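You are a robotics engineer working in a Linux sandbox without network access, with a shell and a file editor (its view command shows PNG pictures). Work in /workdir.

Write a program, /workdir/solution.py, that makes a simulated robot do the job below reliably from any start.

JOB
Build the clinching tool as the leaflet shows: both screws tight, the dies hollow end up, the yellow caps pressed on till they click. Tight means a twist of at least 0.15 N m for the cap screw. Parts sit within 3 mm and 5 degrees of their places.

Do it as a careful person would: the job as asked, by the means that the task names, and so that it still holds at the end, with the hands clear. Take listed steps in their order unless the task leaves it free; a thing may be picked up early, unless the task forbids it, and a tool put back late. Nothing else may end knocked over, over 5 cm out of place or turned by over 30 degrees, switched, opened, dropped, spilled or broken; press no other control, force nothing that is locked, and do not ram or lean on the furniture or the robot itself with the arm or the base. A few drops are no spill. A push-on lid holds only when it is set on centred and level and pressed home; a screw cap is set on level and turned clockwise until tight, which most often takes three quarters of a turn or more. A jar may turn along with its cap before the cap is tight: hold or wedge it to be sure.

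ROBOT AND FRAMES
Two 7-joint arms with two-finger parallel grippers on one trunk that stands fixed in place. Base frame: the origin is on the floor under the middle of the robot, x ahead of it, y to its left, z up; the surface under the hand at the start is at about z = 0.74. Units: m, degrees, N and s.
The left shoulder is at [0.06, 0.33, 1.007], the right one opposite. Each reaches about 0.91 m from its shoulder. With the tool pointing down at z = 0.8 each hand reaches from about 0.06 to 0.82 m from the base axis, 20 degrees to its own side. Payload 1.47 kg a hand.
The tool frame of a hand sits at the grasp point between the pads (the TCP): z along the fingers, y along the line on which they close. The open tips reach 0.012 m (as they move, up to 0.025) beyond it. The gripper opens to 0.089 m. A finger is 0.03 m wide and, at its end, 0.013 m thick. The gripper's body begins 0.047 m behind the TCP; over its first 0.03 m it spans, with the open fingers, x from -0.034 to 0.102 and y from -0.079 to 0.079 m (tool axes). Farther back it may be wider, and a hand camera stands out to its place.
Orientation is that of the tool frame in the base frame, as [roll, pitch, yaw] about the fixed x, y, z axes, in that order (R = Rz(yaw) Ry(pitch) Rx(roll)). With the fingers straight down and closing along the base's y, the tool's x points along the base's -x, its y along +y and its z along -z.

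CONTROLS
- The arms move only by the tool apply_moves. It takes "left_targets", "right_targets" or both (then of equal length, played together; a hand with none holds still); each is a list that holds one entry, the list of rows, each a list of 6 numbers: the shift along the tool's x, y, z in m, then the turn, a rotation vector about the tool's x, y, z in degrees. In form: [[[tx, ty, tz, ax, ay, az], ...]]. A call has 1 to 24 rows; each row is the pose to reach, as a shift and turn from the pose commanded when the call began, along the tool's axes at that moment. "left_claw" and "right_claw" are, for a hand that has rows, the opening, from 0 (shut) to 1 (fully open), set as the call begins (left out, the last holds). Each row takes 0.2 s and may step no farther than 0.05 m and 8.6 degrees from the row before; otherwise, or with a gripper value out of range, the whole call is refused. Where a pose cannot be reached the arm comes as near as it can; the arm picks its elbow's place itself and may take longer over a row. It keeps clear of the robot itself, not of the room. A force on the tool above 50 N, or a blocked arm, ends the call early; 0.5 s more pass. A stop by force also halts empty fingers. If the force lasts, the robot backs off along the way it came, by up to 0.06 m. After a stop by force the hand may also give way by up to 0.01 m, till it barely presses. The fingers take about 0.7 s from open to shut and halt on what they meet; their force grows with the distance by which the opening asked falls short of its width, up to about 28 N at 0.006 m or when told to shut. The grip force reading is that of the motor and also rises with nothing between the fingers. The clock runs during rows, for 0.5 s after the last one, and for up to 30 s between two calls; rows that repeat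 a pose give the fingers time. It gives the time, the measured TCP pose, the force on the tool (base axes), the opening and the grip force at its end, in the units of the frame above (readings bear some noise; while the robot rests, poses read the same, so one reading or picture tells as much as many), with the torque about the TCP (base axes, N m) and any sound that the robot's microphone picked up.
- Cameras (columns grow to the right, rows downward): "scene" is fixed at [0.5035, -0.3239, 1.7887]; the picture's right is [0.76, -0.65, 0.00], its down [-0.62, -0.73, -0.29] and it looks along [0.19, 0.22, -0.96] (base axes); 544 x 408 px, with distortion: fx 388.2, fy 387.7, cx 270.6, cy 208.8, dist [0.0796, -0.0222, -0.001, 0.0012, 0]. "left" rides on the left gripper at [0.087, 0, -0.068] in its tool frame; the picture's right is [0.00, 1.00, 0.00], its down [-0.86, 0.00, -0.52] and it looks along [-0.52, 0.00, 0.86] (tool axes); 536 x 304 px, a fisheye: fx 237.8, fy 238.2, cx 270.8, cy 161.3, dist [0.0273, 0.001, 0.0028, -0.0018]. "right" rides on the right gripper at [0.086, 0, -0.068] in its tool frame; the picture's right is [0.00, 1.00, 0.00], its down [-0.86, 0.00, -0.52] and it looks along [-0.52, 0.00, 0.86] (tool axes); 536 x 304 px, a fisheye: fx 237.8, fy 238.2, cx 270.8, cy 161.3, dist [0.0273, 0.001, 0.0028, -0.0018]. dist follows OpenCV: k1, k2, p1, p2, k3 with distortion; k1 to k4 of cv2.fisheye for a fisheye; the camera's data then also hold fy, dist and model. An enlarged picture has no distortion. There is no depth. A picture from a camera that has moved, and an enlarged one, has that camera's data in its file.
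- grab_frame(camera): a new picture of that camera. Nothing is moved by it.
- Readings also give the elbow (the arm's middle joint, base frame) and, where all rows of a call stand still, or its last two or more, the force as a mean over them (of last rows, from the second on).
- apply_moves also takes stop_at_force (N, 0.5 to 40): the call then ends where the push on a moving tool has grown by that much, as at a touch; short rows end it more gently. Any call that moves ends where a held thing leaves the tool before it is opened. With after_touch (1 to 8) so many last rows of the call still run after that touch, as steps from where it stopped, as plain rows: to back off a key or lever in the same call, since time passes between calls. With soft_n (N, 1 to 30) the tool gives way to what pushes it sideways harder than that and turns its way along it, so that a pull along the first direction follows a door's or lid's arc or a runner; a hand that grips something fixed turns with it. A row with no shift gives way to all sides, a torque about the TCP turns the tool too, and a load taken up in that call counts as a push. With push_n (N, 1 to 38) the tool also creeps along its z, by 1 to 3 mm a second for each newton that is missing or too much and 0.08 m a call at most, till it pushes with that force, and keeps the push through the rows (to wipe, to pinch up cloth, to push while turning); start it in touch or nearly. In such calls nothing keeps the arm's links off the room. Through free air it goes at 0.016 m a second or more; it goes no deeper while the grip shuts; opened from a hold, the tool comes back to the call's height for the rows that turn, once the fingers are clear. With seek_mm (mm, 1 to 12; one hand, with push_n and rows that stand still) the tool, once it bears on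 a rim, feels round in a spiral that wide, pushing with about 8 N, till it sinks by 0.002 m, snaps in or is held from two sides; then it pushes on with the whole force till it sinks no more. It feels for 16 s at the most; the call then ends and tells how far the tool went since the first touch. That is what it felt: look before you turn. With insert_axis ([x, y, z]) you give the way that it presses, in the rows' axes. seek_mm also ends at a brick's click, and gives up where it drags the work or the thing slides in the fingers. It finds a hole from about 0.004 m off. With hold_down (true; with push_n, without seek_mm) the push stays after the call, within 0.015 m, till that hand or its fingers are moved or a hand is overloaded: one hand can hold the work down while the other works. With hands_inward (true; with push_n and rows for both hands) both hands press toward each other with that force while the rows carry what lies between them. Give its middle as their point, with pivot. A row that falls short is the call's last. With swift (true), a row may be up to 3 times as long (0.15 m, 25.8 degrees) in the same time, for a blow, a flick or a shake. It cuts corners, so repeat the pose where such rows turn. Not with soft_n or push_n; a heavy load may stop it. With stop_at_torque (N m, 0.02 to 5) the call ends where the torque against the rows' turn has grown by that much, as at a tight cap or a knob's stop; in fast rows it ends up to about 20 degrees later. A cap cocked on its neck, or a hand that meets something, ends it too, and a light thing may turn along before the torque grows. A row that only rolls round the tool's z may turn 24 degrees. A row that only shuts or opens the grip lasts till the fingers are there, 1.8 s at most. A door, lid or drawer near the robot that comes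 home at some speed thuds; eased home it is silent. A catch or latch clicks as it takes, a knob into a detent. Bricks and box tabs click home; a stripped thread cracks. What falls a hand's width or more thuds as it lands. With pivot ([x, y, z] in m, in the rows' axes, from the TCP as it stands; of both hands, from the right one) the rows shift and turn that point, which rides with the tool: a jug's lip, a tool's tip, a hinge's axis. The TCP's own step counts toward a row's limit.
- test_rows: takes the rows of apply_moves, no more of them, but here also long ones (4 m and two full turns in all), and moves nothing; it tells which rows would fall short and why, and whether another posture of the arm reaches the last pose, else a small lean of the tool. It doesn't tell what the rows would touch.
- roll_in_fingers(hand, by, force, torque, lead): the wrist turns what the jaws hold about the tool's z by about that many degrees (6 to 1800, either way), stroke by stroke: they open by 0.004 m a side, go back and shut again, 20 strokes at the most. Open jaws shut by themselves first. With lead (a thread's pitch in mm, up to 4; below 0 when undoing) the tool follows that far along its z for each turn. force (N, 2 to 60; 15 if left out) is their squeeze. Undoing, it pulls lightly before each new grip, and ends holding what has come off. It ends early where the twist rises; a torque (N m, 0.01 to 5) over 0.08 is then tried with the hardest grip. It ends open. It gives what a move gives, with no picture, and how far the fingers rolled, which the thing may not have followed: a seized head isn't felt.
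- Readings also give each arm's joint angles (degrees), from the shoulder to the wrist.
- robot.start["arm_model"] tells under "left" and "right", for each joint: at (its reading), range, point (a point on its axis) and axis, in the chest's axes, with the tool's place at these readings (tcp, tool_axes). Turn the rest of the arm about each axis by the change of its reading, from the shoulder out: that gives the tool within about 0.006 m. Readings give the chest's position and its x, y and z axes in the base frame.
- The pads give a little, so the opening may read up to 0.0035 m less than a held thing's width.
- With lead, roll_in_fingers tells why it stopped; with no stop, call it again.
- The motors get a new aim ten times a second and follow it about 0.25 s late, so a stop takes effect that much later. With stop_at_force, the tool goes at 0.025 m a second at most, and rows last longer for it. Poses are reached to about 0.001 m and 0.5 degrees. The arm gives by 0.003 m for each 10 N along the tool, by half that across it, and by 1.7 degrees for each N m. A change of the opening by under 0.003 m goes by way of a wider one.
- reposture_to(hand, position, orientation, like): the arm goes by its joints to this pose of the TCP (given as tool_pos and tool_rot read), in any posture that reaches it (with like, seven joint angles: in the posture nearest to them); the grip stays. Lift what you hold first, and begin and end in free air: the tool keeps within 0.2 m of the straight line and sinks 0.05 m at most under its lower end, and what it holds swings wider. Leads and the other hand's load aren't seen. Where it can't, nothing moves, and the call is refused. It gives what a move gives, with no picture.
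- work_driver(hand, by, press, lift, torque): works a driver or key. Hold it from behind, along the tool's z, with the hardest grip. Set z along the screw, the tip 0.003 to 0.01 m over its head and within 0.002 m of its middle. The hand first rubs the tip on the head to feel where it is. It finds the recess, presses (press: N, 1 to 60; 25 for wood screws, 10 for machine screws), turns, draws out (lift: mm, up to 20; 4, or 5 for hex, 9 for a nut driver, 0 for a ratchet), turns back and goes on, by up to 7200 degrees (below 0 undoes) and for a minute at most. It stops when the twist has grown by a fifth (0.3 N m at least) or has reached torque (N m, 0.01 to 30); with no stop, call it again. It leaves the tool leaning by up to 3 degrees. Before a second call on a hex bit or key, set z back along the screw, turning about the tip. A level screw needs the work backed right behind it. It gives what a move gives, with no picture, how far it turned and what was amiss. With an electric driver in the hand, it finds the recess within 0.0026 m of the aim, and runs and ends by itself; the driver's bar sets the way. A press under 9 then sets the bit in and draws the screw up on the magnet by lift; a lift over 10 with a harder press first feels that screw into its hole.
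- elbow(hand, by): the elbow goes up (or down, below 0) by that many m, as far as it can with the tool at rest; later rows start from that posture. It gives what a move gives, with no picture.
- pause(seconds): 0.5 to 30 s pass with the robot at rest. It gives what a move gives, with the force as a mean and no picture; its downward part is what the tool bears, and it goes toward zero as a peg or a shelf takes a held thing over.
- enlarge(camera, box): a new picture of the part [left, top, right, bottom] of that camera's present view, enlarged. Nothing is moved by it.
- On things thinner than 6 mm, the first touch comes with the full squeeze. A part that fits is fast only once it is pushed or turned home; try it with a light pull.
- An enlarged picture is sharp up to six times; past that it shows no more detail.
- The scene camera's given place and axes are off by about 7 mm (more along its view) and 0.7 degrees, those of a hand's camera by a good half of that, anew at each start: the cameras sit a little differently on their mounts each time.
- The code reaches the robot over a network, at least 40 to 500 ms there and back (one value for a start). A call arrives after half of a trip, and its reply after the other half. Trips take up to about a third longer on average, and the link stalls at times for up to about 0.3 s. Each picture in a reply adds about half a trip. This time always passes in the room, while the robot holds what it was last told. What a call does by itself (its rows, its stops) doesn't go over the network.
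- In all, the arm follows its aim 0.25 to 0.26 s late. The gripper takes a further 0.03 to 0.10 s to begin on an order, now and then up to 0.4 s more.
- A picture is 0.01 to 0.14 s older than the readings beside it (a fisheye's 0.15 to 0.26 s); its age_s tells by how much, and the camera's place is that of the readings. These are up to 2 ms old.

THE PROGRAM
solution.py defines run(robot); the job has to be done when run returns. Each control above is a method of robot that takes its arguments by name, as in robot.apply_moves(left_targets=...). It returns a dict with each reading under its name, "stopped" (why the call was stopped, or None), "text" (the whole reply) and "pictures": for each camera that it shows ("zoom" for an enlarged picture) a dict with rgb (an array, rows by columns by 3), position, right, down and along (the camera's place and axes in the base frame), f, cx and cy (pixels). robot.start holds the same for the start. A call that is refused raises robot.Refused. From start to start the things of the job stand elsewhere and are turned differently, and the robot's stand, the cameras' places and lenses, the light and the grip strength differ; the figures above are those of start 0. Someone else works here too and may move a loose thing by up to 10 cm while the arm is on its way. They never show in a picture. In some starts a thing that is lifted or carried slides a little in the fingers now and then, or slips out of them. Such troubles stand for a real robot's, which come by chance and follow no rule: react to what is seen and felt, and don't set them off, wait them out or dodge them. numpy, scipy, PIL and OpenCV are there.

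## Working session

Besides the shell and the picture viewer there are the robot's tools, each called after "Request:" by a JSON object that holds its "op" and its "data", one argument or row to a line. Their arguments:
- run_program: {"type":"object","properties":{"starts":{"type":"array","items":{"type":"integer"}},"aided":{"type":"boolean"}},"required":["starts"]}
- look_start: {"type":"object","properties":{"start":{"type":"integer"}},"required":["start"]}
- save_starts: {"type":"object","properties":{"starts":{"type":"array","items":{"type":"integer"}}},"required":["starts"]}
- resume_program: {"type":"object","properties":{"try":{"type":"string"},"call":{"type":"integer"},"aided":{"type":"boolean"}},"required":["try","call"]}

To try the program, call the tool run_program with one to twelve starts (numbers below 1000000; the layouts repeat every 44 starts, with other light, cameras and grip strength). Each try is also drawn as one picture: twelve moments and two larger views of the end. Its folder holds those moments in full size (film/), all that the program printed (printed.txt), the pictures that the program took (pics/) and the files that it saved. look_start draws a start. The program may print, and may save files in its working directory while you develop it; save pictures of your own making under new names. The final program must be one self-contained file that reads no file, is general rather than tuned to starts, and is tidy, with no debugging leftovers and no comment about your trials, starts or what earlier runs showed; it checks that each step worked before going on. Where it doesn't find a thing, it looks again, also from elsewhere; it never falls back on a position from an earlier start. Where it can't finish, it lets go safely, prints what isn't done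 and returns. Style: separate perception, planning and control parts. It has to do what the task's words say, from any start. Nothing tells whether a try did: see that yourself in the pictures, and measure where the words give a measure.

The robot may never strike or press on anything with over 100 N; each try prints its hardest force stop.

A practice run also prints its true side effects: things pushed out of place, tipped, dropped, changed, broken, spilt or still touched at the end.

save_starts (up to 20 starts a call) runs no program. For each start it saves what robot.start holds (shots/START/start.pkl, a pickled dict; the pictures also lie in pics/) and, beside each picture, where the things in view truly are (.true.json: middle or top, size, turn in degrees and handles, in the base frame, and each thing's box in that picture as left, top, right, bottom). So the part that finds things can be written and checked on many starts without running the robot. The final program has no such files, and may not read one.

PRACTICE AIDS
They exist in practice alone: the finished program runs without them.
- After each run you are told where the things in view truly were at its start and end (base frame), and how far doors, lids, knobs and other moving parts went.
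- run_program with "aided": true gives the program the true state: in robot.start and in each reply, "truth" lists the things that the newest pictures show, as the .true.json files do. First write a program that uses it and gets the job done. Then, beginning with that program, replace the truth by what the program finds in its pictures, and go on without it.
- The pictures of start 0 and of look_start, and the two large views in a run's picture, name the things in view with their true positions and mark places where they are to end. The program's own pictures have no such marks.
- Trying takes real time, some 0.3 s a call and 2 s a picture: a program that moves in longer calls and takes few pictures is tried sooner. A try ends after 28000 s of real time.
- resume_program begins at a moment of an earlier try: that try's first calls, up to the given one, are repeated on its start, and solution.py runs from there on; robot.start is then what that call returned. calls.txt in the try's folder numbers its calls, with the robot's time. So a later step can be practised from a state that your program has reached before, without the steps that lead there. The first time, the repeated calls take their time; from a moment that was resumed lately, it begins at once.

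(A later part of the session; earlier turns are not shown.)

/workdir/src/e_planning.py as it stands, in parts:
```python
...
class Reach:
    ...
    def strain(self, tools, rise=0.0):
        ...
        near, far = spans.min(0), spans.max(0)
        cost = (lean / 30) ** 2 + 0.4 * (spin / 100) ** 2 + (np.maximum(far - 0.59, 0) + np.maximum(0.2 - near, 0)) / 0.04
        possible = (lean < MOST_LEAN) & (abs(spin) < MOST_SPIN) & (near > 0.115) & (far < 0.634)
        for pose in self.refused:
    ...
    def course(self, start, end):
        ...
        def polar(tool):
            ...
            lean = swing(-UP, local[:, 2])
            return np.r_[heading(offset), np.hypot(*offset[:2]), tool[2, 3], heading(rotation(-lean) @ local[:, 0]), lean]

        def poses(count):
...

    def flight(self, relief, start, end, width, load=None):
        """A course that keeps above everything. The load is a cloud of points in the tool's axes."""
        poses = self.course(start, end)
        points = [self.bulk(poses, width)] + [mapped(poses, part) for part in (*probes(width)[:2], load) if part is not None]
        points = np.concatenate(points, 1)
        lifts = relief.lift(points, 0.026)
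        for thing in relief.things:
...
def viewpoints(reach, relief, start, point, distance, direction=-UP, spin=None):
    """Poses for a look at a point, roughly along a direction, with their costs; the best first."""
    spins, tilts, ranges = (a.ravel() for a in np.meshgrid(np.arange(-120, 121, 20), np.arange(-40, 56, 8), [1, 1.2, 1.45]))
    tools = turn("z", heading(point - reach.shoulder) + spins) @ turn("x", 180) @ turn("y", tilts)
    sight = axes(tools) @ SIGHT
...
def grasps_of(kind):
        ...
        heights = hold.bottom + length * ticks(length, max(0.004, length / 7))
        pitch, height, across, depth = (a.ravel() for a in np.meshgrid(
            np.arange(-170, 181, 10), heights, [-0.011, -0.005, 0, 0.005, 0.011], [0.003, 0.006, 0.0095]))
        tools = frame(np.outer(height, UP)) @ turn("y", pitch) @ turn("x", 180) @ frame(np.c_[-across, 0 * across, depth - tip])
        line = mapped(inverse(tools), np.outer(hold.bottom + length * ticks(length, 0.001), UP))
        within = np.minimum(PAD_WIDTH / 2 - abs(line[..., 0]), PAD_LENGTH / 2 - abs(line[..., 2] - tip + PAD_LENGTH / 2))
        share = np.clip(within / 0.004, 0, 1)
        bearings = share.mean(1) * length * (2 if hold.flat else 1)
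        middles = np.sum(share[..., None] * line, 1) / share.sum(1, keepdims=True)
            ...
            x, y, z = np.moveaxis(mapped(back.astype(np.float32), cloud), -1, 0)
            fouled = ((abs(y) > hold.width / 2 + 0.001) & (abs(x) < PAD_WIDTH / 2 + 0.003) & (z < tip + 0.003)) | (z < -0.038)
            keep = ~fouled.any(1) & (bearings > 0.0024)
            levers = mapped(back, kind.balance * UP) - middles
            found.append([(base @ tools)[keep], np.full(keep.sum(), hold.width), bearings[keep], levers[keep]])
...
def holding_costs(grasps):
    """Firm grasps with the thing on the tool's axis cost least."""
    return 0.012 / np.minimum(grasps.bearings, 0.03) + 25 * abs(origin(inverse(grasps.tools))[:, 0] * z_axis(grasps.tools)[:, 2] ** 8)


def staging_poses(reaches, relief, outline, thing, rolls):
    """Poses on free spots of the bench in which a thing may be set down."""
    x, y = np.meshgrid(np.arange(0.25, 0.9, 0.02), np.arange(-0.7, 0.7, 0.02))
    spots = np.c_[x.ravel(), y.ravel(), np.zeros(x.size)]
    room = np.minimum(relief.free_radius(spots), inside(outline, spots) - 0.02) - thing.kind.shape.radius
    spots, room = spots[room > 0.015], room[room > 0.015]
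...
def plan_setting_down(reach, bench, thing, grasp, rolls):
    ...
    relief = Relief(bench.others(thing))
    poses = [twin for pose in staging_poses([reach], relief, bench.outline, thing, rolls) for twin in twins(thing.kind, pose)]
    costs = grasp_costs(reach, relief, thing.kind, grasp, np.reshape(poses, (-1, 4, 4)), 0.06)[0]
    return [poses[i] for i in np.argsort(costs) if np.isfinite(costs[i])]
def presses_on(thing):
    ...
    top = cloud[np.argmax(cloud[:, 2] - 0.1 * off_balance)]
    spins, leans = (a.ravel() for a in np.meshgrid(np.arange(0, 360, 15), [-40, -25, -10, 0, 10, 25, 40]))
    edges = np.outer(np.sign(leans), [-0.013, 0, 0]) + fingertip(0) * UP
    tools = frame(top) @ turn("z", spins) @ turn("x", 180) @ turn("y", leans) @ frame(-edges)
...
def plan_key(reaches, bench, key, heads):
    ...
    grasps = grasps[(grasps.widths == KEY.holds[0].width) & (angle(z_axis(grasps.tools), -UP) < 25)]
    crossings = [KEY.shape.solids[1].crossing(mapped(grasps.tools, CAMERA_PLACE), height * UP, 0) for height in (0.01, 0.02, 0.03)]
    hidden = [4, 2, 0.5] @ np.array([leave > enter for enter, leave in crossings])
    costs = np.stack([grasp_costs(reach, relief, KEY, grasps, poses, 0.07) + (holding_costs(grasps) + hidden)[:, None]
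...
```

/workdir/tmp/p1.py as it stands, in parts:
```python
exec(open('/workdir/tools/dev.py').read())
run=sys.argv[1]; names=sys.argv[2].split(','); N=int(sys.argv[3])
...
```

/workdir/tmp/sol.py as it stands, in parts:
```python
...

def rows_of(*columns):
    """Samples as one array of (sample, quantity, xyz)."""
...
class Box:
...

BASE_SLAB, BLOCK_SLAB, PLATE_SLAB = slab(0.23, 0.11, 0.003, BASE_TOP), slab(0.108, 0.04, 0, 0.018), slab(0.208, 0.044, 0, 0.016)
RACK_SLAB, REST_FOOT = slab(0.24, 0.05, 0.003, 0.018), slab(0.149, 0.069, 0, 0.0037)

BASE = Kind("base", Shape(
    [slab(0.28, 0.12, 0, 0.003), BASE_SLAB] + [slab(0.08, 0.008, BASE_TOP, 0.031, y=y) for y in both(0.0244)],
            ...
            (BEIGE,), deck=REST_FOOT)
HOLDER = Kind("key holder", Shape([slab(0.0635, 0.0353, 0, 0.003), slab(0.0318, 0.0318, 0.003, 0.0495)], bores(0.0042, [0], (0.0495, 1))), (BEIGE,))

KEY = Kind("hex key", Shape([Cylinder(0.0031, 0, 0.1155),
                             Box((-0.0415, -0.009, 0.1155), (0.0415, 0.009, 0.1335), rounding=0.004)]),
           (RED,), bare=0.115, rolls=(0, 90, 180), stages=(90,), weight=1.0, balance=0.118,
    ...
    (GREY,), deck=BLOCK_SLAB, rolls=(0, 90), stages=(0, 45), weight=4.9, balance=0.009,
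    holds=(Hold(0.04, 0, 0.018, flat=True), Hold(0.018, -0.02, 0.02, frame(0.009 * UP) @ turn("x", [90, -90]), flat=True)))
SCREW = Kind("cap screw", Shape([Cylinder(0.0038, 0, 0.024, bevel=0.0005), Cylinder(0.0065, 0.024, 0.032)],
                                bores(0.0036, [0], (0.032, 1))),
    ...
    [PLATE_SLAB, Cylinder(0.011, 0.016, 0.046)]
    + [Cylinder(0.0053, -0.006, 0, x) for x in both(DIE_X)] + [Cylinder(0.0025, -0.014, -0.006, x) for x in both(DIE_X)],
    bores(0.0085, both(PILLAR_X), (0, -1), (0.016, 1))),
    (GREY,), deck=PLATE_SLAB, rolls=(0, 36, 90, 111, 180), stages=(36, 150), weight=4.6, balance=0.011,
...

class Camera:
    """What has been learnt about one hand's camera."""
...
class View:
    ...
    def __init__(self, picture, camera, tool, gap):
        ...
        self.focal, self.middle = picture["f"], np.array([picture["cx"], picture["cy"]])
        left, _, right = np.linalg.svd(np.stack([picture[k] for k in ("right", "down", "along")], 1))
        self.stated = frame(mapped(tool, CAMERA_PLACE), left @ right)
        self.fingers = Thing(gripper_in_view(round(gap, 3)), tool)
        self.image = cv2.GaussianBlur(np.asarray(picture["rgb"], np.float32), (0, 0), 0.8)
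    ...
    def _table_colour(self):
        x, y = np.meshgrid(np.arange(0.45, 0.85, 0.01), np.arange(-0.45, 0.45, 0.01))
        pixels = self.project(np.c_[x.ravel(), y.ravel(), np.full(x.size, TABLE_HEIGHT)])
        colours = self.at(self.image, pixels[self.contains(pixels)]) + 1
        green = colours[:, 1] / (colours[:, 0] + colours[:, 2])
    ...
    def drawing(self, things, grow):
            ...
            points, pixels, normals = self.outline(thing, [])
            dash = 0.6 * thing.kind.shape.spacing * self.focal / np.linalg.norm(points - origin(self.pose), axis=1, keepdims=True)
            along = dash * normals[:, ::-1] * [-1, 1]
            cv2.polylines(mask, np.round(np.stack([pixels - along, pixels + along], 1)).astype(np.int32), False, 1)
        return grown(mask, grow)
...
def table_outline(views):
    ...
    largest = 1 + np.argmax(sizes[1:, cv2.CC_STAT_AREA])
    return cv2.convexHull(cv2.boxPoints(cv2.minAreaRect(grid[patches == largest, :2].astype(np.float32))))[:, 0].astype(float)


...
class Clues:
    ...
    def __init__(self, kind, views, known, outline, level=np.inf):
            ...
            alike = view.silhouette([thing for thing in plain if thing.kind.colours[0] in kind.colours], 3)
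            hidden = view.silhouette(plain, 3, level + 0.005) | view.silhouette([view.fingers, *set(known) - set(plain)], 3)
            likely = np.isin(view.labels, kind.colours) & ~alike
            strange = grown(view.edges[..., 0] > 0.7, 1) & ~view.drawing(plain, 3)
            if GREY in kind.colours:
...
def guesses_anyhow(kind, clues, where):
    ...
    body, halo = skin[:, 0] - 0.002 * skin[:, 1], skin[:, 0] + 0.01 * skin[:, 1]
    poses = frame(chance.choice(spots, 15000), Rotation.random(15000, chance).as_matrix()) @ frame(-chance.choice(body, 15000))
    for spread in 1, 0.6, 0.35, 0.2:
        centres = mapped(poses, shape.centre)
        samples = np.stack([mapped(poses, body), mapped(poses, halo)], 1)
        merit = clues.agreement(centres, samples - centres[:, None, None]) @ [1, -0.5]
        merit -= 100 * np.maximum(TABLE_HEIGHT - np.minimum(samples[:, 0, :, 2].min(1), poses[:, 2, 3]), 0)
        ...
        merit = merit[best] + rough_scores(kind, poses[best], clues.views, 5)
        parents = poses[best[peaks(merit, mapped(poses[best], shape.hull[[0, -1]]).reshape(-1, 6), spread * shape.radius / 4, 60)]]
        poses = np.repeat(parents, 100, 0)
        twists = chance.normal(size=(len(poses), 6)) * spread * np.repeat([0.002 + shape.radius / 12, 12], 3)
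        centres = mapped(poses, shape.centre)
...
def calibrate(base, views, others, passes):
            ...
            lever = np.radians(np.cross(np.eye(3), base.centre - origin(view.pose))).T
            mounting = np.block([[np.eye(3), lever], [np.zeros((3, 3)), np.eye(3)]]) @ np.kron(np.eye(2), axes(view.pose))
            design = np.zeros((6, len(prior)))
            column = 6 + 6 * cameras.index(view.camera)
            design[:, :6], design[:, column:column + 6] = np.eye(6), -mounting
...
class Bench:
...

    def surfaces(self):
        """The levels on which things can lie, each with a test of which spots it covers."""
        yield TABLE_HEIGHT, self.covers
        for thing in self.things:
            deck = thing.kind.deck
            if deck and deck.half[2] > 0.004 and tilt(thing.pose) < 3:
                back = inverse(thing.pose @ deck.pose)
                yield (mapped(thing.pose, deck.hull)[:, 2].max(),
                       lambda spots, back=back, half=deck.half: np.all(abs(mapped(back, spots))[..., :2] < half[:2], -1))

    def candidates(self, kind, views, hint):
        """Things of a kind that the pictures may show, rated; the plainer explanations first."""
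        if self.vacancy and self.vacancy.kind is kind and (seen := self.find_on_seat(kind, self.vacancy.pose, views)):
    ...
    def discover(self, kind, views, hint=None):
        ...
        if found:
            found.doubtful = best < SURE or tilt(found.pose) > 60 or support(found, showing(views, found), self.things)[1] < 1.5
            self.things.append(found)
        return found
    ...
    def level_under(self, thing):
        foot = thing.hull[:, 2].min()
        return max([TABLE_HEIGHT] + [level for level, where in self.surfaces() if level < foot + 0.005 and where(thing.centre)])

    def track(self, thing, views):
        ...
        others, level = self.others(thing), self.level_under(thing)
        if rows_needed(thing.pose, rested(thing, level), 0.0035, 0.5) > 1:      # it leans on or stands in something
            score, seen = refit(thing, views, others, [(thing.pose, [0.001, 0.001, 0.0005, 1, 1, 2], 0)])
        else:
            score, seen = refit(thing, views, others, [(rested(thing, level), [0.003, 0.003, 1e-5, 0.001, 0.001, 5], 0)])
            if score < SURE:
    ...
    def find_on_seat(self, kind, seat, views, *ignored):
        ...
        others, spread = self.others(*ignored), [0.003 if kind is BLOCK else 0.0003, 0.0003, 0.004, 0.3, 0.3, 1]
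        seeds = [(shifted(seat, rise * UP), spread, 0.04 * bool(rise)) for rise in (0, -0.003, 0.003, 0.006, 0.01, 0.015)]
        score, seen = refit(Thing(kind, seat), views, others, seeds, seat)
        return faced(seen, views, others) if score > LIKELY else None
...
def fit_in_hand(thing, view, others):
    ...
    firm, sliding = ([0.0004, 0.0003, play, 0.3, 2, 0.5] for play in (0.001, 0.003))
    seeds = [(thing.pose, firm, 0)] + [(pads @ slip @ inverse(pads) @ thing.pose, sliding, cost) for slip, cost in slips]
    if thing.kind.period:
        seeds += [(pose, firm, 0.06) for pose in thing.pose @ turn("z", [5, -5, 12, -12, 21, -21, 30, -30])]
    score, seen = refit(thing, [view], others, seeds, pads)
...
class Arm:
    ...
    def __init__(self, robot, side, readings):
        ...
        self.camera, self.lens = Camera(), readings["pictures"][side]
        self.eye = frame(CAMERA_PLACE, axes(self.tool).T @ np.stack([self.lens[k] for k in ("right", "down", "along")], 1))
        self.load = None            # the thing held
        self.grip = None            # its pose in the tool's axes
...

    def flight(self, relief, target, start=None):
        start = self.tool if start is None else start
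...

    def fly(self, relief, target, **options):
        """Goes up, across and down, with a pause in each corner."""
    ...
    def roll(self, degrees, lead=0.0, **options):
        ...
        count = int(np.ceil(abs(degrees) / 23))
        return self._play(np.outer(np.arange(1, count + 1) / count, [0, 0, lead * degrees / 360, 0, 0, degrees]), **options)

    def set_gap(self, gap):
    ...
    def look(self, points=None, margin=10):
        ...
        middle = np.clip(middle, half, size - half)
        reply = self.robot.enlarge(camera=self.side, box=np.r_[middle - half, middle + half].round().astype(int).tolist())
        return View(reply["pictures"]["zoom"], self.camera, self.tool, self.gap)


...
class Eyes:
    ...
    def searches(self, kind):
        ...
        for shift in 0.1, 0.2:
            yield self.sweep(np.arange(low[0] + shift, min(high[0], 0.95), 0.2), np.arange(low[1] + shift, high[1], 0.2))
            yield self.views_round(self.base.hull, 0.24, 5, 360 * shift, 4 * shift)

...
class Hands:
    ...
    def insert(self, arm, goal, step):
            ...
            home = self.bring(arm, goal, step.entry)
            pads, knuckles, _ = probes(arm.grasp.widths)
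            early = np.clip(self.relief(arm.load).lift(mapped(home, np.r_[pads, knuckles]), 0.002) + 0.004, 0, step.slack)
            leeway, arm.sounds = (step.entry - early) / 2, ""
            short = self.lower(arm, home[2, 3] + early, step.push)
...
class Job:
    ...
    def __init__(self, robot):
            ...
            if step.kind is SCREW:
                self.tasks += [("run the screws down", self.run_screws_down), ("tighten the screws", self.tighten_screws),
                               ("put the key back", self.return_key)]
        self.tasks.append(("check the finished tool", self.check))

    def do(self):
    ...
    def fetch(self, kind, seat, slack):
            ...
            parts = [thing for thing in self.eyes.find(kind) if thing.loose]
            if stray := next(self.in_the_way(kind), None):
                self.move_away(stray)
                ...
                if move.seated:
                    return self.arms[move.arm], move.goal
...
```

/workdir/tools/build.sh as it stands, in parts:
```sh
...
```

```bash
cd /workdir; pkill -f p1.py; cp -r src tmp/src_025; cat > tmp/e1.py <<'E'
import sys; sys.path.insert(0,'/workdir/tools')
from ed import Ed
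b=Ed('b_')
b.cut("BASE_SLAB, BLOCK_SLAB, PLATE_SLAB =","BASE = Kind(",'''BASE_SLAB = slab(0.23, 0.11, 0.003, BASE_TOP)
BLOCK_SLAB = slab(0.108, 0.04, 0, 0.018)
PLATE_SLAB = slab(0.208, 0.044, 0, 0.016)
RACK_SLAB = slab(0.24, 0.05, 0.003, 0.018)
REST_FOOT = slab(0.149, 0.069, 0, 0.0037)

''')
b.cut('HOLDER = Kind(','KEY = Kind(','''HOLDER = Kind("key holder", Shape([slab(0.0635, 0.0353, 0, 0.003), slab(0.0318, 0.0318, 0.003, 0.0495)],
                                  bores(0.0042, [0], (0.0495, 1))), (BEIGE,))

''')
b.rep('''    holds=(Hold(0.04, 0, 0.018, flat=True), Hold(0.018,''','''    holds=(Hold(0.04, 0, 0.018, flat=True),
           Hold(0.018,''')
b.rep('''for x in both(DIE_X)] + [Cylinder(0.0025''','''for x in both(DIE_X)]
    + [Cylinder(0.0025''')
c=Ed('c_')
c.rep('''            dash = 0.6 * thing.kind.shape.spacing * self.focal / np.linalg.norm(points - origin(self.pose), axis=1, keepdims=True)
            along = dash * normals[:, ::-1] * [-1, 1]
''','''            ranges = np.linalg.norm(points - origin(self.pose), axis=1, keepdims=True)
            along = 0.6 * thing.kind.shape.spacing * self.focal / ranges * normals[:, ::-1] * [-1, 1]
''')
c.rep('''    return cv2.convexHull(cv2.boxPoints(cv2.minAreaRect(grid[patches == largest, :2].astype(np.float32))))[:, 0].astype(float)
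''','''    corners = cv2.boxPoints(cv2.minAreaRect(grid[patches == largest, :2].astype(np.float32)))
    return cv2.convexHull(corners)[:, 0].astype(float)
''')
c.rep('''            hidden = view.silhouette(plain, 3, level + 0.005) | view.silhouette([view.fingers, *set(known) - set(plain)], 3)
''','''            hidden = view.silhouette(plain, 3, level + 0.005)
            hidden |= view.silhouette([view.fingers, *set(known) - set(plain)], 3)
''')
c.rep('''    poses = frame(chance.choice(spots, 15000), Rotation.random(15000, chance).as_matrix()) @ frame(-chance.choice(body, 15000))
''','''    poses = frame(chance.choice(spots, 15000), Rotation.random(15000, chance).as_matrix())
    poses = poses @ frame(-chance.choice(body, 15000))
''')
c.rep('''        parents = poses[best[peaks(merit, mapped(poses[best], shape.hull[[0, -1]]).reshape(-1, 6), spread * shape.radius / 4, 60)]]
        poses = np.repeat(parents, 100, 0)
''','''        ends = mapped(poses[best], shape.hull[[0, -1]]).reshape(-1, 6)
        poses = np.repeat(poses[best[peaks(merit, ends, spread * shape.radius / 4, 60)]], 100, 0)
''')
c.rep('''        centres = mapped(poses, shape.centre)
        poses = shifted(frame(axes=rotation(twists[:, 3:]) @ axes(poses)) @ frame(-shape.centre), centres + twists[:, :3])
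''','''        centres = mapped(poses, shape.centre) + twists[:, :3]
        poses = frame(centres, rotation(twists[:, 3:]) @ axes(poses)) @ frame(-shape.centre)
''')
c.rep('''            mounting = np.block([[np.eye(3), lever], [np.zeros((3, 3)), np.eye(3)]]) @ np.kron(np.eye(2), axes(view.pose))
''','''            mounting = np.block([[np.eye(3), lever], [np.zeros((3, 3)), np.eye(3)]])
            mounting = mounting @ np.kron(np.eye(2), axes(view.pose))
''')
d=Ed('d_')
d.cut('''    def surfaces(self):''','''    def candidates''','''    def surfaces(self):
        """The levels on which things can lie, each with a test of which spots it covers."""
        def over(thing, spots):
            deck = thing.kind.deck
            return np.all(abs(mapped(inverse(thing.pose @ deck.pose), spots))[..., :2] < deck.half[:2], -1)

        yield TABLE_HEIGHT, self.covers
        for thing in self.things:
            if thing.kind.deck and thing.kind.deck.half[2] > 0.004 and tilt(thing.pose) < 3:
                yield mapped(thing.pose, thing.kind.deck.hull)[:, 2].max(), partial(over, thing)

''')
d.rep('''            found.doubtful = best < SURE or tilt(found.pose) > 60 or support(found, showing(views, found), self.things)[1] < 1.5
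''','''            shown = support(found, showing(views, found), self.things)[1]
            found.doubtful = best < SURE or tilt(found.pose) > 60 or shown < 1.5
''')
d.rep('''        return max([TABLE_HEIGHT] + [level for level, where in self.surfaces() if level < foot + 0.005 and where(thing.centre)])
''','''        levels = [level for level, where in self.surfaces() if level < foot + 0.005 and where(thing.centre)]
        return max(levels, default=TABLE_HEIGHT)
''')
d.rep('''        if rows_needed(thing.pose, rested(thing, level), 0.0035, 0.5) > 1:      # it leans on or stands in something
''','''        at_rest = rested(thing, level)
        if rows_needed(thing.pose, at_rest, 0.0035, 0.5) > 1:       # it leans on or stands in something
''')
d.rep("[(rested(thing, level), [0.003","[(at_rest, [0.003")
d.rep('''        seeds = [(shifted(seat, rise * UP), spread, 0.04 * bool(rise)) for rise in (0, -0.003, 0.003, 0.006, 0.01, 0.015)]
''','''        rises = 0, -0.003, 0.003, 0.006, 0.01, 0.015
        seeds = [(shifted(seat, rise * UP), spread, 0.04 * bool(rise)) for rise in rises]
''')
d.rep('''    seeds = [(thing.pose, firm, 0)] + [(pads @ slip @ inverse(pads) @ thing.pose, sliding, cost) for slip, cost in slips]
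''','''    seeds = [(thing.pose, firm, 0)]
    seeds += [(pads @ slip @ inverse(pads) @ thing.pose, sliding, handicap) for slip, handicap in slips]
''')
e=Ed('e_')
e.rep('''        cost = (lean / 30) ** 2 + 0.4 * (spin / 100) ** 2 + (np.maximum(far - 0.59, 0) + np.maximum(0.2 - near, 0)) / 0.04
''','''        stretch = np.maximum(far - 0.59, 0) + np.maximum(0.2 - near, 0)
        cost = (lean / 30) ** 2 + 0.4 * (spin / 100) ** 2 + stretch / 0.04
''')
e.rep('''            return np.r_[heading(offset), np.hypot(*offset[:2]), tool[2, 3], heading(rotation(-lean) @ local[:, 0]), lean]
''','''            spin = heading(rotation(-lean) @ local[:, 0])
            return np.r_[heading(offset), np.hypot(*offset[:2]), tool[2, 3], spin, lean]
''')
e.rep('''    def flight(self, relief, start, end, width, load=None):''','''    def flight(self, relief, start, end, width, load=np.zeros((0, 3))):''')
e.rep('''        points = [self.bulk(poses, width)] + [mapped(poses, part) for part in (*probes(width)[:2], load) if part is not None]
        points = np.concatenate(points, 1)
''','''        points = np.concatenate([self.bulk(poses, width), mapped(poses, np.concatenate([*probes(width)[:2], load]))], 1)
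''')
e.rep('''    spins, tilts, ranges = (a.ravel() for a in np.meshgrid(np.arange(-120, 121, 20), np.arange(-40, 56, 8), [1, 1.2, 1.45]))
''','''    spins, tilts, ranges = combinations(np.arange(-120, 121, 20), np.arange(-40, 56, 8), [1, 1.2, 1.45])
''')
e.rep('''        pitch, height, across, depth = (a.ravel() for a in np.meshgrid(
            np.arange(-170, 181, 10), heights, [-0.011, -0.005, 0, 0.005, 0.011], [0.003, 0.006, 0.0095]))
        tools = frame(np.outer(height, UP)) @ turn("y", pitch) @ turn("x", 180) @ frame(np.c_[-across, 0 * across, depth - tip])
        line = mapped(inverse(tools), np.outer(hold.bottom + length * ticks(length, 0.001), UP))
        within = np.minimum(PAD_WIDTH / 2 - abs(line[..., 0]), PAD_LENGTH / 2 - abs(line[..., 2] - tip + PAD_LENGTH / 2))
        share = np.clip(within / 0.004, 0, 1)
''','''        pitch, height, across, depth = combinations(np.arange(-170, 181, 10), heights,
                                                    [-0.011, -0.005, 0, 0.005, 0.011], [0.003, 0.006, 0.0095])
        tools = frame(np.outer(height, UP)) @ turn("y", pitch) @ turn("x", 180)
        tools = tools @ frame(np.c_[-across, 0 * across, depth - tip])
        line = mapped(inverse(tools), np.outer(hold.bottom + length * ticks(length, 0.001), UP))
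        off_middle = abs(line - (tip - PAD_LENGTH / 2) * UP)
        share = np.clip(np.minimum(PAD_WIDTH / 2 - off_middle[..., 0], PAD_LENGTH / 2 - off_middle[..., 2]) / 0.004, 0, 1)
'''.replace('''        share = np.clip(np.minimum(PAD_WIDTH / 2 - off_middle[..., 0], PAD_LENGTH / 2 - off_middle[..., 2]) / 0.004, 0, 1)
''','''        within = np.minimum(PAD_WIDTH / 2 - off_middle[..., 0], PAD_LENGTH / 2 - off_middle[..., 2])
        share = np.clip(within / 0.004, 0, 1)
'''))
e.rep('''            fouled = ((abs(y) > hold.width / 2 + 0.001) & (abs(x) < PAD_WIDTH / 2 + 0.003) & (z < tip + 0.003)) | (z < -0.038)
            keep = ~fouled.any(1) & (bearings > 0.0024)
''','''            in_a_finger = (abs(y) > hold.width / 2 + 0.001) & (abs(x) < PAD_WIDTH / 2 + 0.003) & (z < tip + 0.003)
            keep = ~np.any(in_a_finger | (z < -0.038), 1) & (bearings > 0.0024)
''')
e.rep('''    return 0.012 / np.minimum(grasps.bearings, 0.03) + 25 * abs(origin(inverse(grasps.tools))[:, 0] * z_axis(grasps.tools)[:, 2] ** 8)
''','''    off_axis = abs(origin(inverse(grasps.tools))[:, 0]) * z_axis(grasps.tools)[:, 2] ** 8
    return 0.012 / np.minimum(grasps.bearings, 0.03) + 25 * off_axis
''')
e.rep('''    poses = [twin for pose in staging_poses([reach], relief, bench.outline, thing, rolls) for twin in twins(thing.kind, pose)]
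''','''    stages = staging_poses([reach], relief, bench.outline, thing, rolls)
    poses = [twin for pose in stages for twin in twins(thing.kind, pose)]
''')
e.rep('''    crossings = [KEY.shape.solids[1].crossing(mapped(grasps.tools, CAMERA_PLACE), height * UP, 0) for height in (0.01, 0.02, 0.03)]
''','''    handle, cameras = KEY.shape.solids[1], mapped(grasps.tools, CAMERA_PLACE)
    crossings = [handle.crossing(cameras, height * UP, 0) for height in (0.01, 0.02, 0.03)]
''')
e.rep('''    spins, leans = (a.ravel() for a in np.meshgrid(np.arange(0, 360, 15), [-40, -25, -10, 0, 10, 25, 40]))
''','''    spins, leans = combinations(np.arange(0, 360, 15), [-40, -25, -10, 0, 10, 25, 40])
''')
e.rep('''    x, y = np.meshgrid(np.arange(0.25, 0.9, 0.02), np.arange(-0.7, 0.7, 0.02))
    spots = np.c_[x.ravel(), y.ravel(), np.zeros(x.size)]
''','''    spots = np.column_stack(combinations(np.arange(0.25, 0.9, 0.02), np.arange(-0.7, 0.7, 0.02), 0))
''')
c=Ed('c_')
c.rep('''        x, y = np.meshgrid(np.arange(0.45, 0.85, 0.01), np.arange(-0.45, 0.45, 0.01))
        pixels = self.project(np.c_[x.ravel(), y.ravel(), np.full(x.size, TABLE_HEIGHT)])
''','''        spots = combinations(np.arange(0.45, 0.85, 0.01), np.arange(-0.45, 0.45, 0.01), TABLE_HEIGHT)
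        pixels = self.project(np.column_stack(spots))
''')
a=Ed('a_')
a.rep('''def rows_of(*columns):''','''def combinations(*choices):
    """Every way to take one value from each choice, as one array per choice."""
    return [grid.ravel() for grid in np.meshgrid(*choices)]


def rows_of(*columns):''')
f=Ed('f_')
f.rep('''        self.eye = frame(CAMERA_PLACE, axes(self.tool).T @ np.stack([self.lens[k] for k in ("right", "down", "along")], 1))
''','''        self.eye = frame(CAMERA_PLACE, axes(self.tool).T @ camera_axes(self.lens))
''')
f.cut('''    def flight(self, relief, target, start=None):''','''    def fly(''','''    def flight(self, relief, target):
        if self.load:
            load = mapped(self.grip, self.load.kind.shape.cloud)
            return self.reach.flight(relief, self.tool, target, self.grasp.widths, load)
        return self.reach.flight(relief, self.tool, target, FULL_GAP)

''')
f.rep('''        return self._play(np.outer(np.arange(1, count + 1) / count, [0, 0, lead * degrees / 360, 0, 0, degrees]), **options)
''','''        rows = np.outer(np.arange(1, count + 1) / count, [0, 0, lead * degrees / 360, 0, 0, degrees])
        return self._play(rows, **options)
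''')
f.rep('''        reply = self.robot.enlarge(camera=self.side, box=np.r_[middle - half, middle + half].round().astype(int).tolist())
        return View(reply["pictures"]["zoom"], self.camera, self.tool, self.gap)
''','''        box = np.r_[middle - half, middle + half].round().astype(int).tolist()
        return View(self.robot.enlarge(camera=self.side, box=box)["pictures"]["zoom"], self.camera, self.tool, self.gap)
''')
c=Ed('c_')
c.rep('''class Camera:''','''def camera_axes(picture):
    """The stated axes of a picture's camera, with the rounding of their figures taken out."""
    left, _, right = np.linalg.svd(np.stack([picture[name] for name in ("right", "down", "along")], 1))
    return left @ right


class Camera:''')
c.rep('''        left, _, right = np.linalg.svd(np.stack([picture[k] for k in ("right", "down", "along")], 1))
        self.stated = frame(mapped(tool, CAMERA_PLACE), left @ right)
''','''        self.stated = frame(mapped(tool, CAMERA_PLACE), camera_axes(picture))
''')
g=Ed('g_')
g.rep('''            yield self.sweep(np.arange(low[0] + shift, min(high[0], 0.95), 0.2), np.arange(low[1] + shift, high[1], 0.2))
''','''            xs, ys = np.arange(low[0] + shift, min(high[0], 0.95), 0.2), np.arange(low[1] + shift, high[1], 0.2)
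            yield self.sweep(xs, ys)
''')
h=Ed('h_')
h.rep('''            pads, knuckles, _ = probes(arm.grasp.widths)
            early = np.clip(self.relief(arm.load).lift(mapped(home, np.r_[pads, knuckles]), 0.002) + 0.004, 0, step.slack)
''','''            fingers = mapped(home, np.concatenate(probes(arm.grasp.widths)[:2]))
            early = np.clip(self.relief(arm.load).lift(fingers, 0.002) + 0.004, 0, step.slack)
''')
j=Ed('j_')
j.rep('''                self.tasks += [("run the screws down", self.run_screws_down), ("tighten the screws", self.tighten_screws),
                               ("put the key back", self.return_key)]
''','''                self.tasks += [("run the screws down", self.run_screws_down),
                               ("tighten the screws", self.tighten_screws),
                               ("put the key back", self.return_key)]
''')
j.rep('''            if stray := next(self.in_the_way(kind), None):
                self.move_away(stray)
            elif move := self.take(min(parts, key=lambda part: np.linalg.norm(part.centre - origin(seat))), seat, slack):
''','''            nearest = min(parts, key=lambda part: np.linalg.norm(part.centre - origin(seat)))
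            if stray := next(self.in_the_way(kind), None):
                self.move_away(stray)
            elif move := self.take(nearest, seat, slack):
''')
E
python3 tmp/e1.py; for f in src/*.py; do awk -v f=$f 'length>120{print f":"NR": "$0}' $f; done; grep -n "flight(" src/*.py | cut -c1-150; tools/build.sh tools/trace.py
```

```text
src/e_planning.py:111:    def flight(self, relief, start, end, width, load=np.zeros((0, 3))):
src/f_arm.py:107:    def flight(self, relief, target):
src/f_arm.py:110:            return self.reach.flight(relief, self.tool, target, self.grasp.widths, load)
src/f_arm.py:111:        return self.reach.flight(relief, self.tool, target, FULL_GAP)
src/f_arm.py:115:        path = self.flight(relief, target)
src/g_eyes.py:20:            if arm.can_follow(arm.flight(relief, home)):
src/g_eyes.py:46:            if arm.can_follow(arm.flight(relief, tool)):
src/h_hands.py:22:            reaching = np.concatenate([arm.flight(relief, above), [move.pick]])
src/h_hands.py:26:            elif not arm.can_follow(reaching, arm.reach.flight(relief, move.pick, place, move.grasp.widths, load)):
src/h_hands.py:194:                if arm.can_follow(arm.flight(relief, pose @ grasp.tools)):
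src/i_screws.py:20:        if not arm.can_follow(arm.flight(self.hands.relief(), above)):
built
```

```bash
cd /workdir; cat > tmp/e1.py <<'E'
import sys; sys.path.insert(0,'/workdir/tools')
from ed import Ed
j=Ed('j_')
j.rep('''class Job:
    """The leaflet's steps in their order, each checked before the next."""
''','''MISHAPS = Trouble, ValueError, IndexError, cv2.error      # a picture that makes no sense can upset the numerics


class Job:
    """The leaflet's steps in their order, each checked before the next."""
''')
j.rep('''                except Trouble as trouble:
                    print(f"Trying to''','''                except MISHAPS as trouble:
                    print(f"Trying to''')
j.rep('''            except Trouble as trouble:
                print(f"Putting a''','''            except MISHAPS as trouble:
                print(f"Putting a''')
j.rep("    except (Trouble, Missing) as trouble:","    except (*MISHAPS, Missing) as trouble:")
E
python3 tmp/e1.py
sed -i "s/lambda s,t:_t('TROUBLE',t))/lambda s,t:_t('TROUBLE',t,'' if isinstance(t,Trouble) else _tb.format_exc()))/" tools/trace.py
cat > tools/regrip.py <<'E'


# ---- development: drops small parts on purpose and takes them up again ----
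def _dev(robot):
    job=Job(robot); rng=np.random.default_rng(int(_time.time()*1000)%2**31)
    def cycle(step,last=False):
        if REC.clock>3000: return
        arm,goal=job.fetch(step.kind,job.seat(step,step.xs[0]),step.slack); t=arm.load; relief=job.hands.relief(t)
        spot=list(staging_poses([arm.reach],relief,job.bench.outline,t,(0,)))[0]
        tool=frame(origin(spot)+(0.04+rng.uniform(0.03,0.1))*UP)@turn('z',heading(origin(spot)-arm.reach.shoulder)+rng.uniform(-60,60))@turn('x',180)@turn('y',rng.uniform(15,45))
        arm.fly(relief,tool); arm.load=None; arm.set_gap(arm.gap+0.02); _t('DROP',t.kind.name,t.centre.round(3),'T%.0f'%tilt(t.pose))
        job.eyes.forget(t)
    job.tasks=job.tasks[:3]
    for k in (6,2,6,1,6,2,6,2,1,6,2,6,2,1): job.tasks.append(('cycle '+STEPS[k].kind.name,partial(cycle,STEPS[k])))
    try: job.do(); print('all done')
    except (Trouble,Missing) as t: print('stopped',t)
    job.withdraw()
_rec=Job.recover; _n=[0]
def _recovering(s,tr):
    _n[0]+=1
    if _n[0]>14 or REC.clock>3600: raise Missing('dev: too many tries')
    return _rec(s,tr)
Job.recover=_recovering
_find=Eyes.find
def _finding(s,k):
    if REC.clock>3600: raise Missing('dev: time')
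    return _find(s,k)
Eyes.find=_finding
_fetch=Job.fetch
def _fetching(s,kind,seat,slack):
    # prefer the dropped one: hide the other of the pair from the choice
    parts=[t for t in s.eyes.find(kind) if t.loose]
    other=[t for t in parts if t is not max(parts,key=lambda t:tilt(t.pose))]
    for t in other: t.fitted=True
    try: return _fetch(s,kind,seat,slack)
    finally:
        for t in other: t.fitted=False
Job.fetch=_fetching
E
tools/build.sh "tools/trace.py tools/regrip.py"; OMP_NUM_THREADS=1 python3 tmp/p3.py | head -1; rm tmp/*_025_start14.pkl; OMP_NUM_THREADS=1 timeout 500 python3 tmp/mk.py 025_start14
```

```text
built
14.544511416615485 False 89.99999999999999 [ 0.6006 -0.0094  0.748 ]
025_start14 2 18
```

Request:
{"op": "run_program", "data": {
  "starts": [46,50,55,62],
  "aided": true
}}

```text
start 46: the program ran to its end; ended at 1823 s after 972 calls; force stops 0; side effects: none; picture: runs/026_start46/film.png
truly, at the start (base frame, m): die block middle [0.742, 0.144, 0.749], turned 66.0 degrees; clinch die middle [0.478, 0.127, 0.755], turned -79.0 degrees; guide pillar middle [0.47, 0.332, 0.792], turned -138.0 degrees; die spring middle [0.445, -0.066, 0.762], turned -10.0 degrees; clinch die middle [0.885, 0.371, 0.755], turned -98.0 degrees; guide pillar middle [0.556, 0.236, 0.792], turned 135.0 degrees; die spring middle [0.477, -0.19, 0.762], turned -19.0 degrees; punch plate middle [0.75, -0.257, 0.782], turned 95.0 degrees; cap screw middle [0.769, 0.253, 0.756], turned -7.0 degrees; stop cap middle [0.758, 0.032, 0.75], turned -34.0 degrees; cap screw middle [0.783, 0.323, 0.756], turned -88.0 degrees; stop cap middle [0.736, -0.072, 0.75], turned -151.0 degrees; t-handle hex key middle [0.59, -0.332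, 0.811], turned -90.0 degrees
truly, at the end (base frame, m): die block middle [0.62, 0.05, 0.774], turned -90.0 degrees; clinch die middle [0.488, 0.022, 0.755], turned -70.0 degrees; guide pillar middle [0.47, 0.332, 0.792], turned -138.0 degrees; die spring middle [0.445, -0.066, 0.762], turned -10.0 degrees; clinch die middle [0.604, 0.568, 0.748], turned -75.0 degrees; guide pillar middle [0.556, 0.236, 0.792], turned 135.0 degrees; die spring middle [0.477, -0.19, 0.762], turned -19.0 degrees; punch plate middle [0.75, -0.257, 0.782], turned 95.0 degrees; cap screw middle [0.474, 0.533, 0.745], turned -93.0 degrees; stop cap middle [0.582, 0.43, 0.75], turned 51.0 degrees; cap screw middle [0.783, 0.323, 0.756], turned -88.0 degrees; stop cap middle [0.473, -0.441, 0.75], turned -19.0 degrees; t-handle hex key middle [0.59, -0.332, 0.811], turned -90.0 degrees
Trying to cycle cap screw: the cap screw has slipped out of the fingers.
Trying to cycle die: the die has slipped out of the fingers.
Trying to cycle die: the die did not stay where it was put.
all done

start 50: the program ran to its end; ended at 1905 s after 1028 calls; force stops 0; side effects: none; picture: runs/026_start50/film.png
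truly, at the start (base frame, m): die block middle [0.286, 0.523, 0.749], turned 167.0 degrees; clinch die middle [0.582, 0.477, 0.755], turned -117.0 degrees; guide pillar middle [0.447, 0.496, 0.792], turned -61.0 degrees; die spring middle [0.263, 0.179, 0.762], turned -89.0 degrees; clinch die middle [0.613, 0.38, 0.755], turned -121.0 degrees; guide pillar middle [0.655, 0.599, 0.792], turned -149.0 degrees; die spring middle [0.505, -0.021, 0.762], turned 163.0 degrees; punch plate middle [0.554, 0.19, 0.77], turned -109.0 degrees; cap screw middle [0.66, 0.417, 0.756], turned 131.0 degrees; stop cap middle [0.365, -0.041, 0.75], turned -166.0 degrees; cap screw middle [0.31, 0.195, 0.756], turned 63.0 degrees; stop cap middle [0.287, -0.026, 0.75], turned -59.0 degrees; t-handle hex key middle [0.39, -0.232, 0.811], turned -90.0 degrees
truly, at the end (base frame, m): die block middle [0.42, 0.15, 0.774], turned 90.0 degrees; clinch die middle [0.586, -0.33, 0.748], turned -71.0 degrees; guide pillar middle [0.447, 0.496, 0.792], turned -61.0 degrees; die spring middle [0.263, 0.179, 0.762], turned -89.0 degrees; clinch die middle [0.329, 0.677, 0.755], turned -120.0 degrees; guide pillar middle [0.655, 0.599, 0.792], turned -149.0 degrees; die spring middle [0.505, -0.021, 0.762], turned 163.0 degrees; punch plate middle [0.554, 0.19, 0.77], turned -109.0 degrees; cap screw middle [0.59, 0.357, 0.745], turned 126.0 degrees; stop cap middle [0.318, -0.005, 0.75], turned -95.0 degrees; cap screw middle [0.31, 0.195, 0.756], turned 63.0 degrees; stop cap middle [0.369, 0.58, 0.75], turned 28.0 degrees; t-handle hex key middle [0.391, -0.228, 0.811], turned -87.0 degrees
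Trying to cycle die: the die did not stay where it was put.
Trying to cycle die: the die did not stay where it was put.
all done

start 55: the program ran to its end; ended at 2408 s after 1149 calls; force stops 0; side effects: none; picture: runs/026_start55/film.png
truly, at the start (base frame, m): die block middle [0.653, 0.198, 0.749], turned -68.0 degrees; clinch die middle [0.358, 0.226, 0.755], turned 169.0 degrees; guide pillar middle [0.301, 0.186, 0.792], turned 114.0 degrees; die spring middle [0.349, -0.144, 0.762], turned -14.0 degrees; clinch die middle [0.458, 0.261, 0.755], turned -8.0 degrees; guide pillar middle [0.534, 0.52, 0.792], turned 22.0 degrees; die spring middle [0.622, 0.041, 0.762], turned 83.0 degrees; punch plate middle [0.633, -0.313, 0.77], turned 170.0 degrees; cap screw middle [0.646, 0.425, 0.756], turned -78.0 degrees; stop cap middle [0.346, -0.305, 0.75], turned -141.0 degrees; cap screw middle [0.576, 0.176, 0.76], turned -170.0 degrees; stop cap middle [0.641, -0.092, 0.75], turned -172.0 degrees; t-handle hex key middle [0.44, -0.382, 0.811], turned -90.0 degrees; leaflet middle [0.84, 0.047, 0.873], turned -96.0 degrees
truly, at the end (base frame, m): die block middle [0.47, -0.001, 0.774], turned -90.0 degrees; clinch die middle [0.431, 0.257, 0.755], turned -113.0 degrees; guide pillar middle [0.301, 0.186, 0.792], turned 114.0 degrees; die spring middle [0.349, -0.144, 0.762], turned -14.0 degrees; clinch die middle [0.522, -0.529, 0.748], turned -59.0 degrees; guide pillar middle [0.534, 0.52, 0.792], turned 22.0 degrees; die spring middle [0.622, 0.041, 0.762], turned 83.0 degrees; punch plate middle [0.633, -0.313, 0.77], turned 170.0 degrees; cap screw middle [0.646, 0.425, 0.756], turned -78.0 degrees; stop cap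 middle [0.401, -0.545, 0.75], turned -53.0 degrees; cap screw middle [0.358, 0.518, 0.745], turned -118.0 degrees; stop cap middle [0.751, -0.525, 0.75], turned 97.0 degrees; t-handle hex key middle [0.44, -0.382, 0.811], turned -90.0 degrees
Trying to cycle yellow cap: the yellow cap could not be gripped.
Trying to cycle yellow cap: the yellow cap did not stay where it was put.
Trying to cycle yellow cap: the yellow cap did not stay where it was put.
Trying to cycle die: the die did not stay where it was put.
Trying to cycle die: the die did not stay where it was put.
Trying to cycle die: the die did not stay where it was put.
all done

start 62: the program ran to its end; ended at 2399 s after 1236 calls; force stops 0; side effects: none; picture: runs/026_start62/film.png
truly, at the start (base frame, m): die block middle [0.283, 0.091, 0.749], turned 11.0 degrees; clinch die middle [0.241, 0.25, 0.755], turned 133.0 degrees; guide pillar middle [0.364, 0.3, 0.792], turned 68.0 degrees; die spring middle [0.4, -0.246, 0.762], turned 48.0 degrees; clinch die middle [0.344, 0.22, 0.755], turned 138.0 degrees; guide pillar middle [0.432, 0.381, 0.792], turned 49.0 degrees; die spring middle [0.283, -0.028, 0.762], turned -61.0 degrees; punch plate middle [0.463, -0.172, 0.76], turned -179.0 degrees; cap screw middle [0.49, 0.302, 0.756], turned -95.0 degrees; stop cap middle [0.59, -0.189, 0.75], turned -9.0 degrees; cap screw middle [0.487, -0.053, 0.756], turned 39.0 degrees; stop cap middle [0.284, -0.249, 0.75], turned 42.0 degrees; t-handle hex key middle [0.39, -0.382, 0.811], turned -90.0 degrees
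truly, at the end (base frame, m): die block middle [0.42, 0.0, 0.774], turned 90.0 degrees; clinch die middle [0.241, 0.25, 0.755], turned 133.0 degrees; guide pillar middle [0.364, 0.3, 0.792], turned 68.0 degrees; die spring middle [0.4, -0.246, 0.762], turned 48.0 degrees; clinch die middle [0.551, -0.562, 0.748], turned 37.0 degrees; guide pillar middle [0.432, 0.381, 0.792], turned 49.0 degrees; die spring middle [0.283, -0.028, 0.762], turned -61.0 degrees; punch plate middle [0.463, -0.172, 0.76], turned -179.0 degrees; cap screw middle [0.49, 0.302, 0.756], turned -95.0 degrees; stop cap middle [0.404, -0.512, 0.75], turned -9.0 degrees; cap screw middle [0.538, -0.454, 0.756], turned 151.0 degrees; stop cap middle [0.62, -0.037, 0.75], turned -148.0 degrees; t-handle hex key middle [0.39, -0.382, 0.811], turned -90.0 degrees
Trying to fit die block 1 of 1: the die block is not home.
Trying to fit die block 1 of 1: the die block is not home.
Trying to cycle die: the die has slipped out of the fingers.
Trying to cycle die: the die has slipped out of the fingers.
Trying to cycle die: the die has slipped out of the fingers.
Trying to cycle cap screw: the cap screw could not be gripped.
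all done
```

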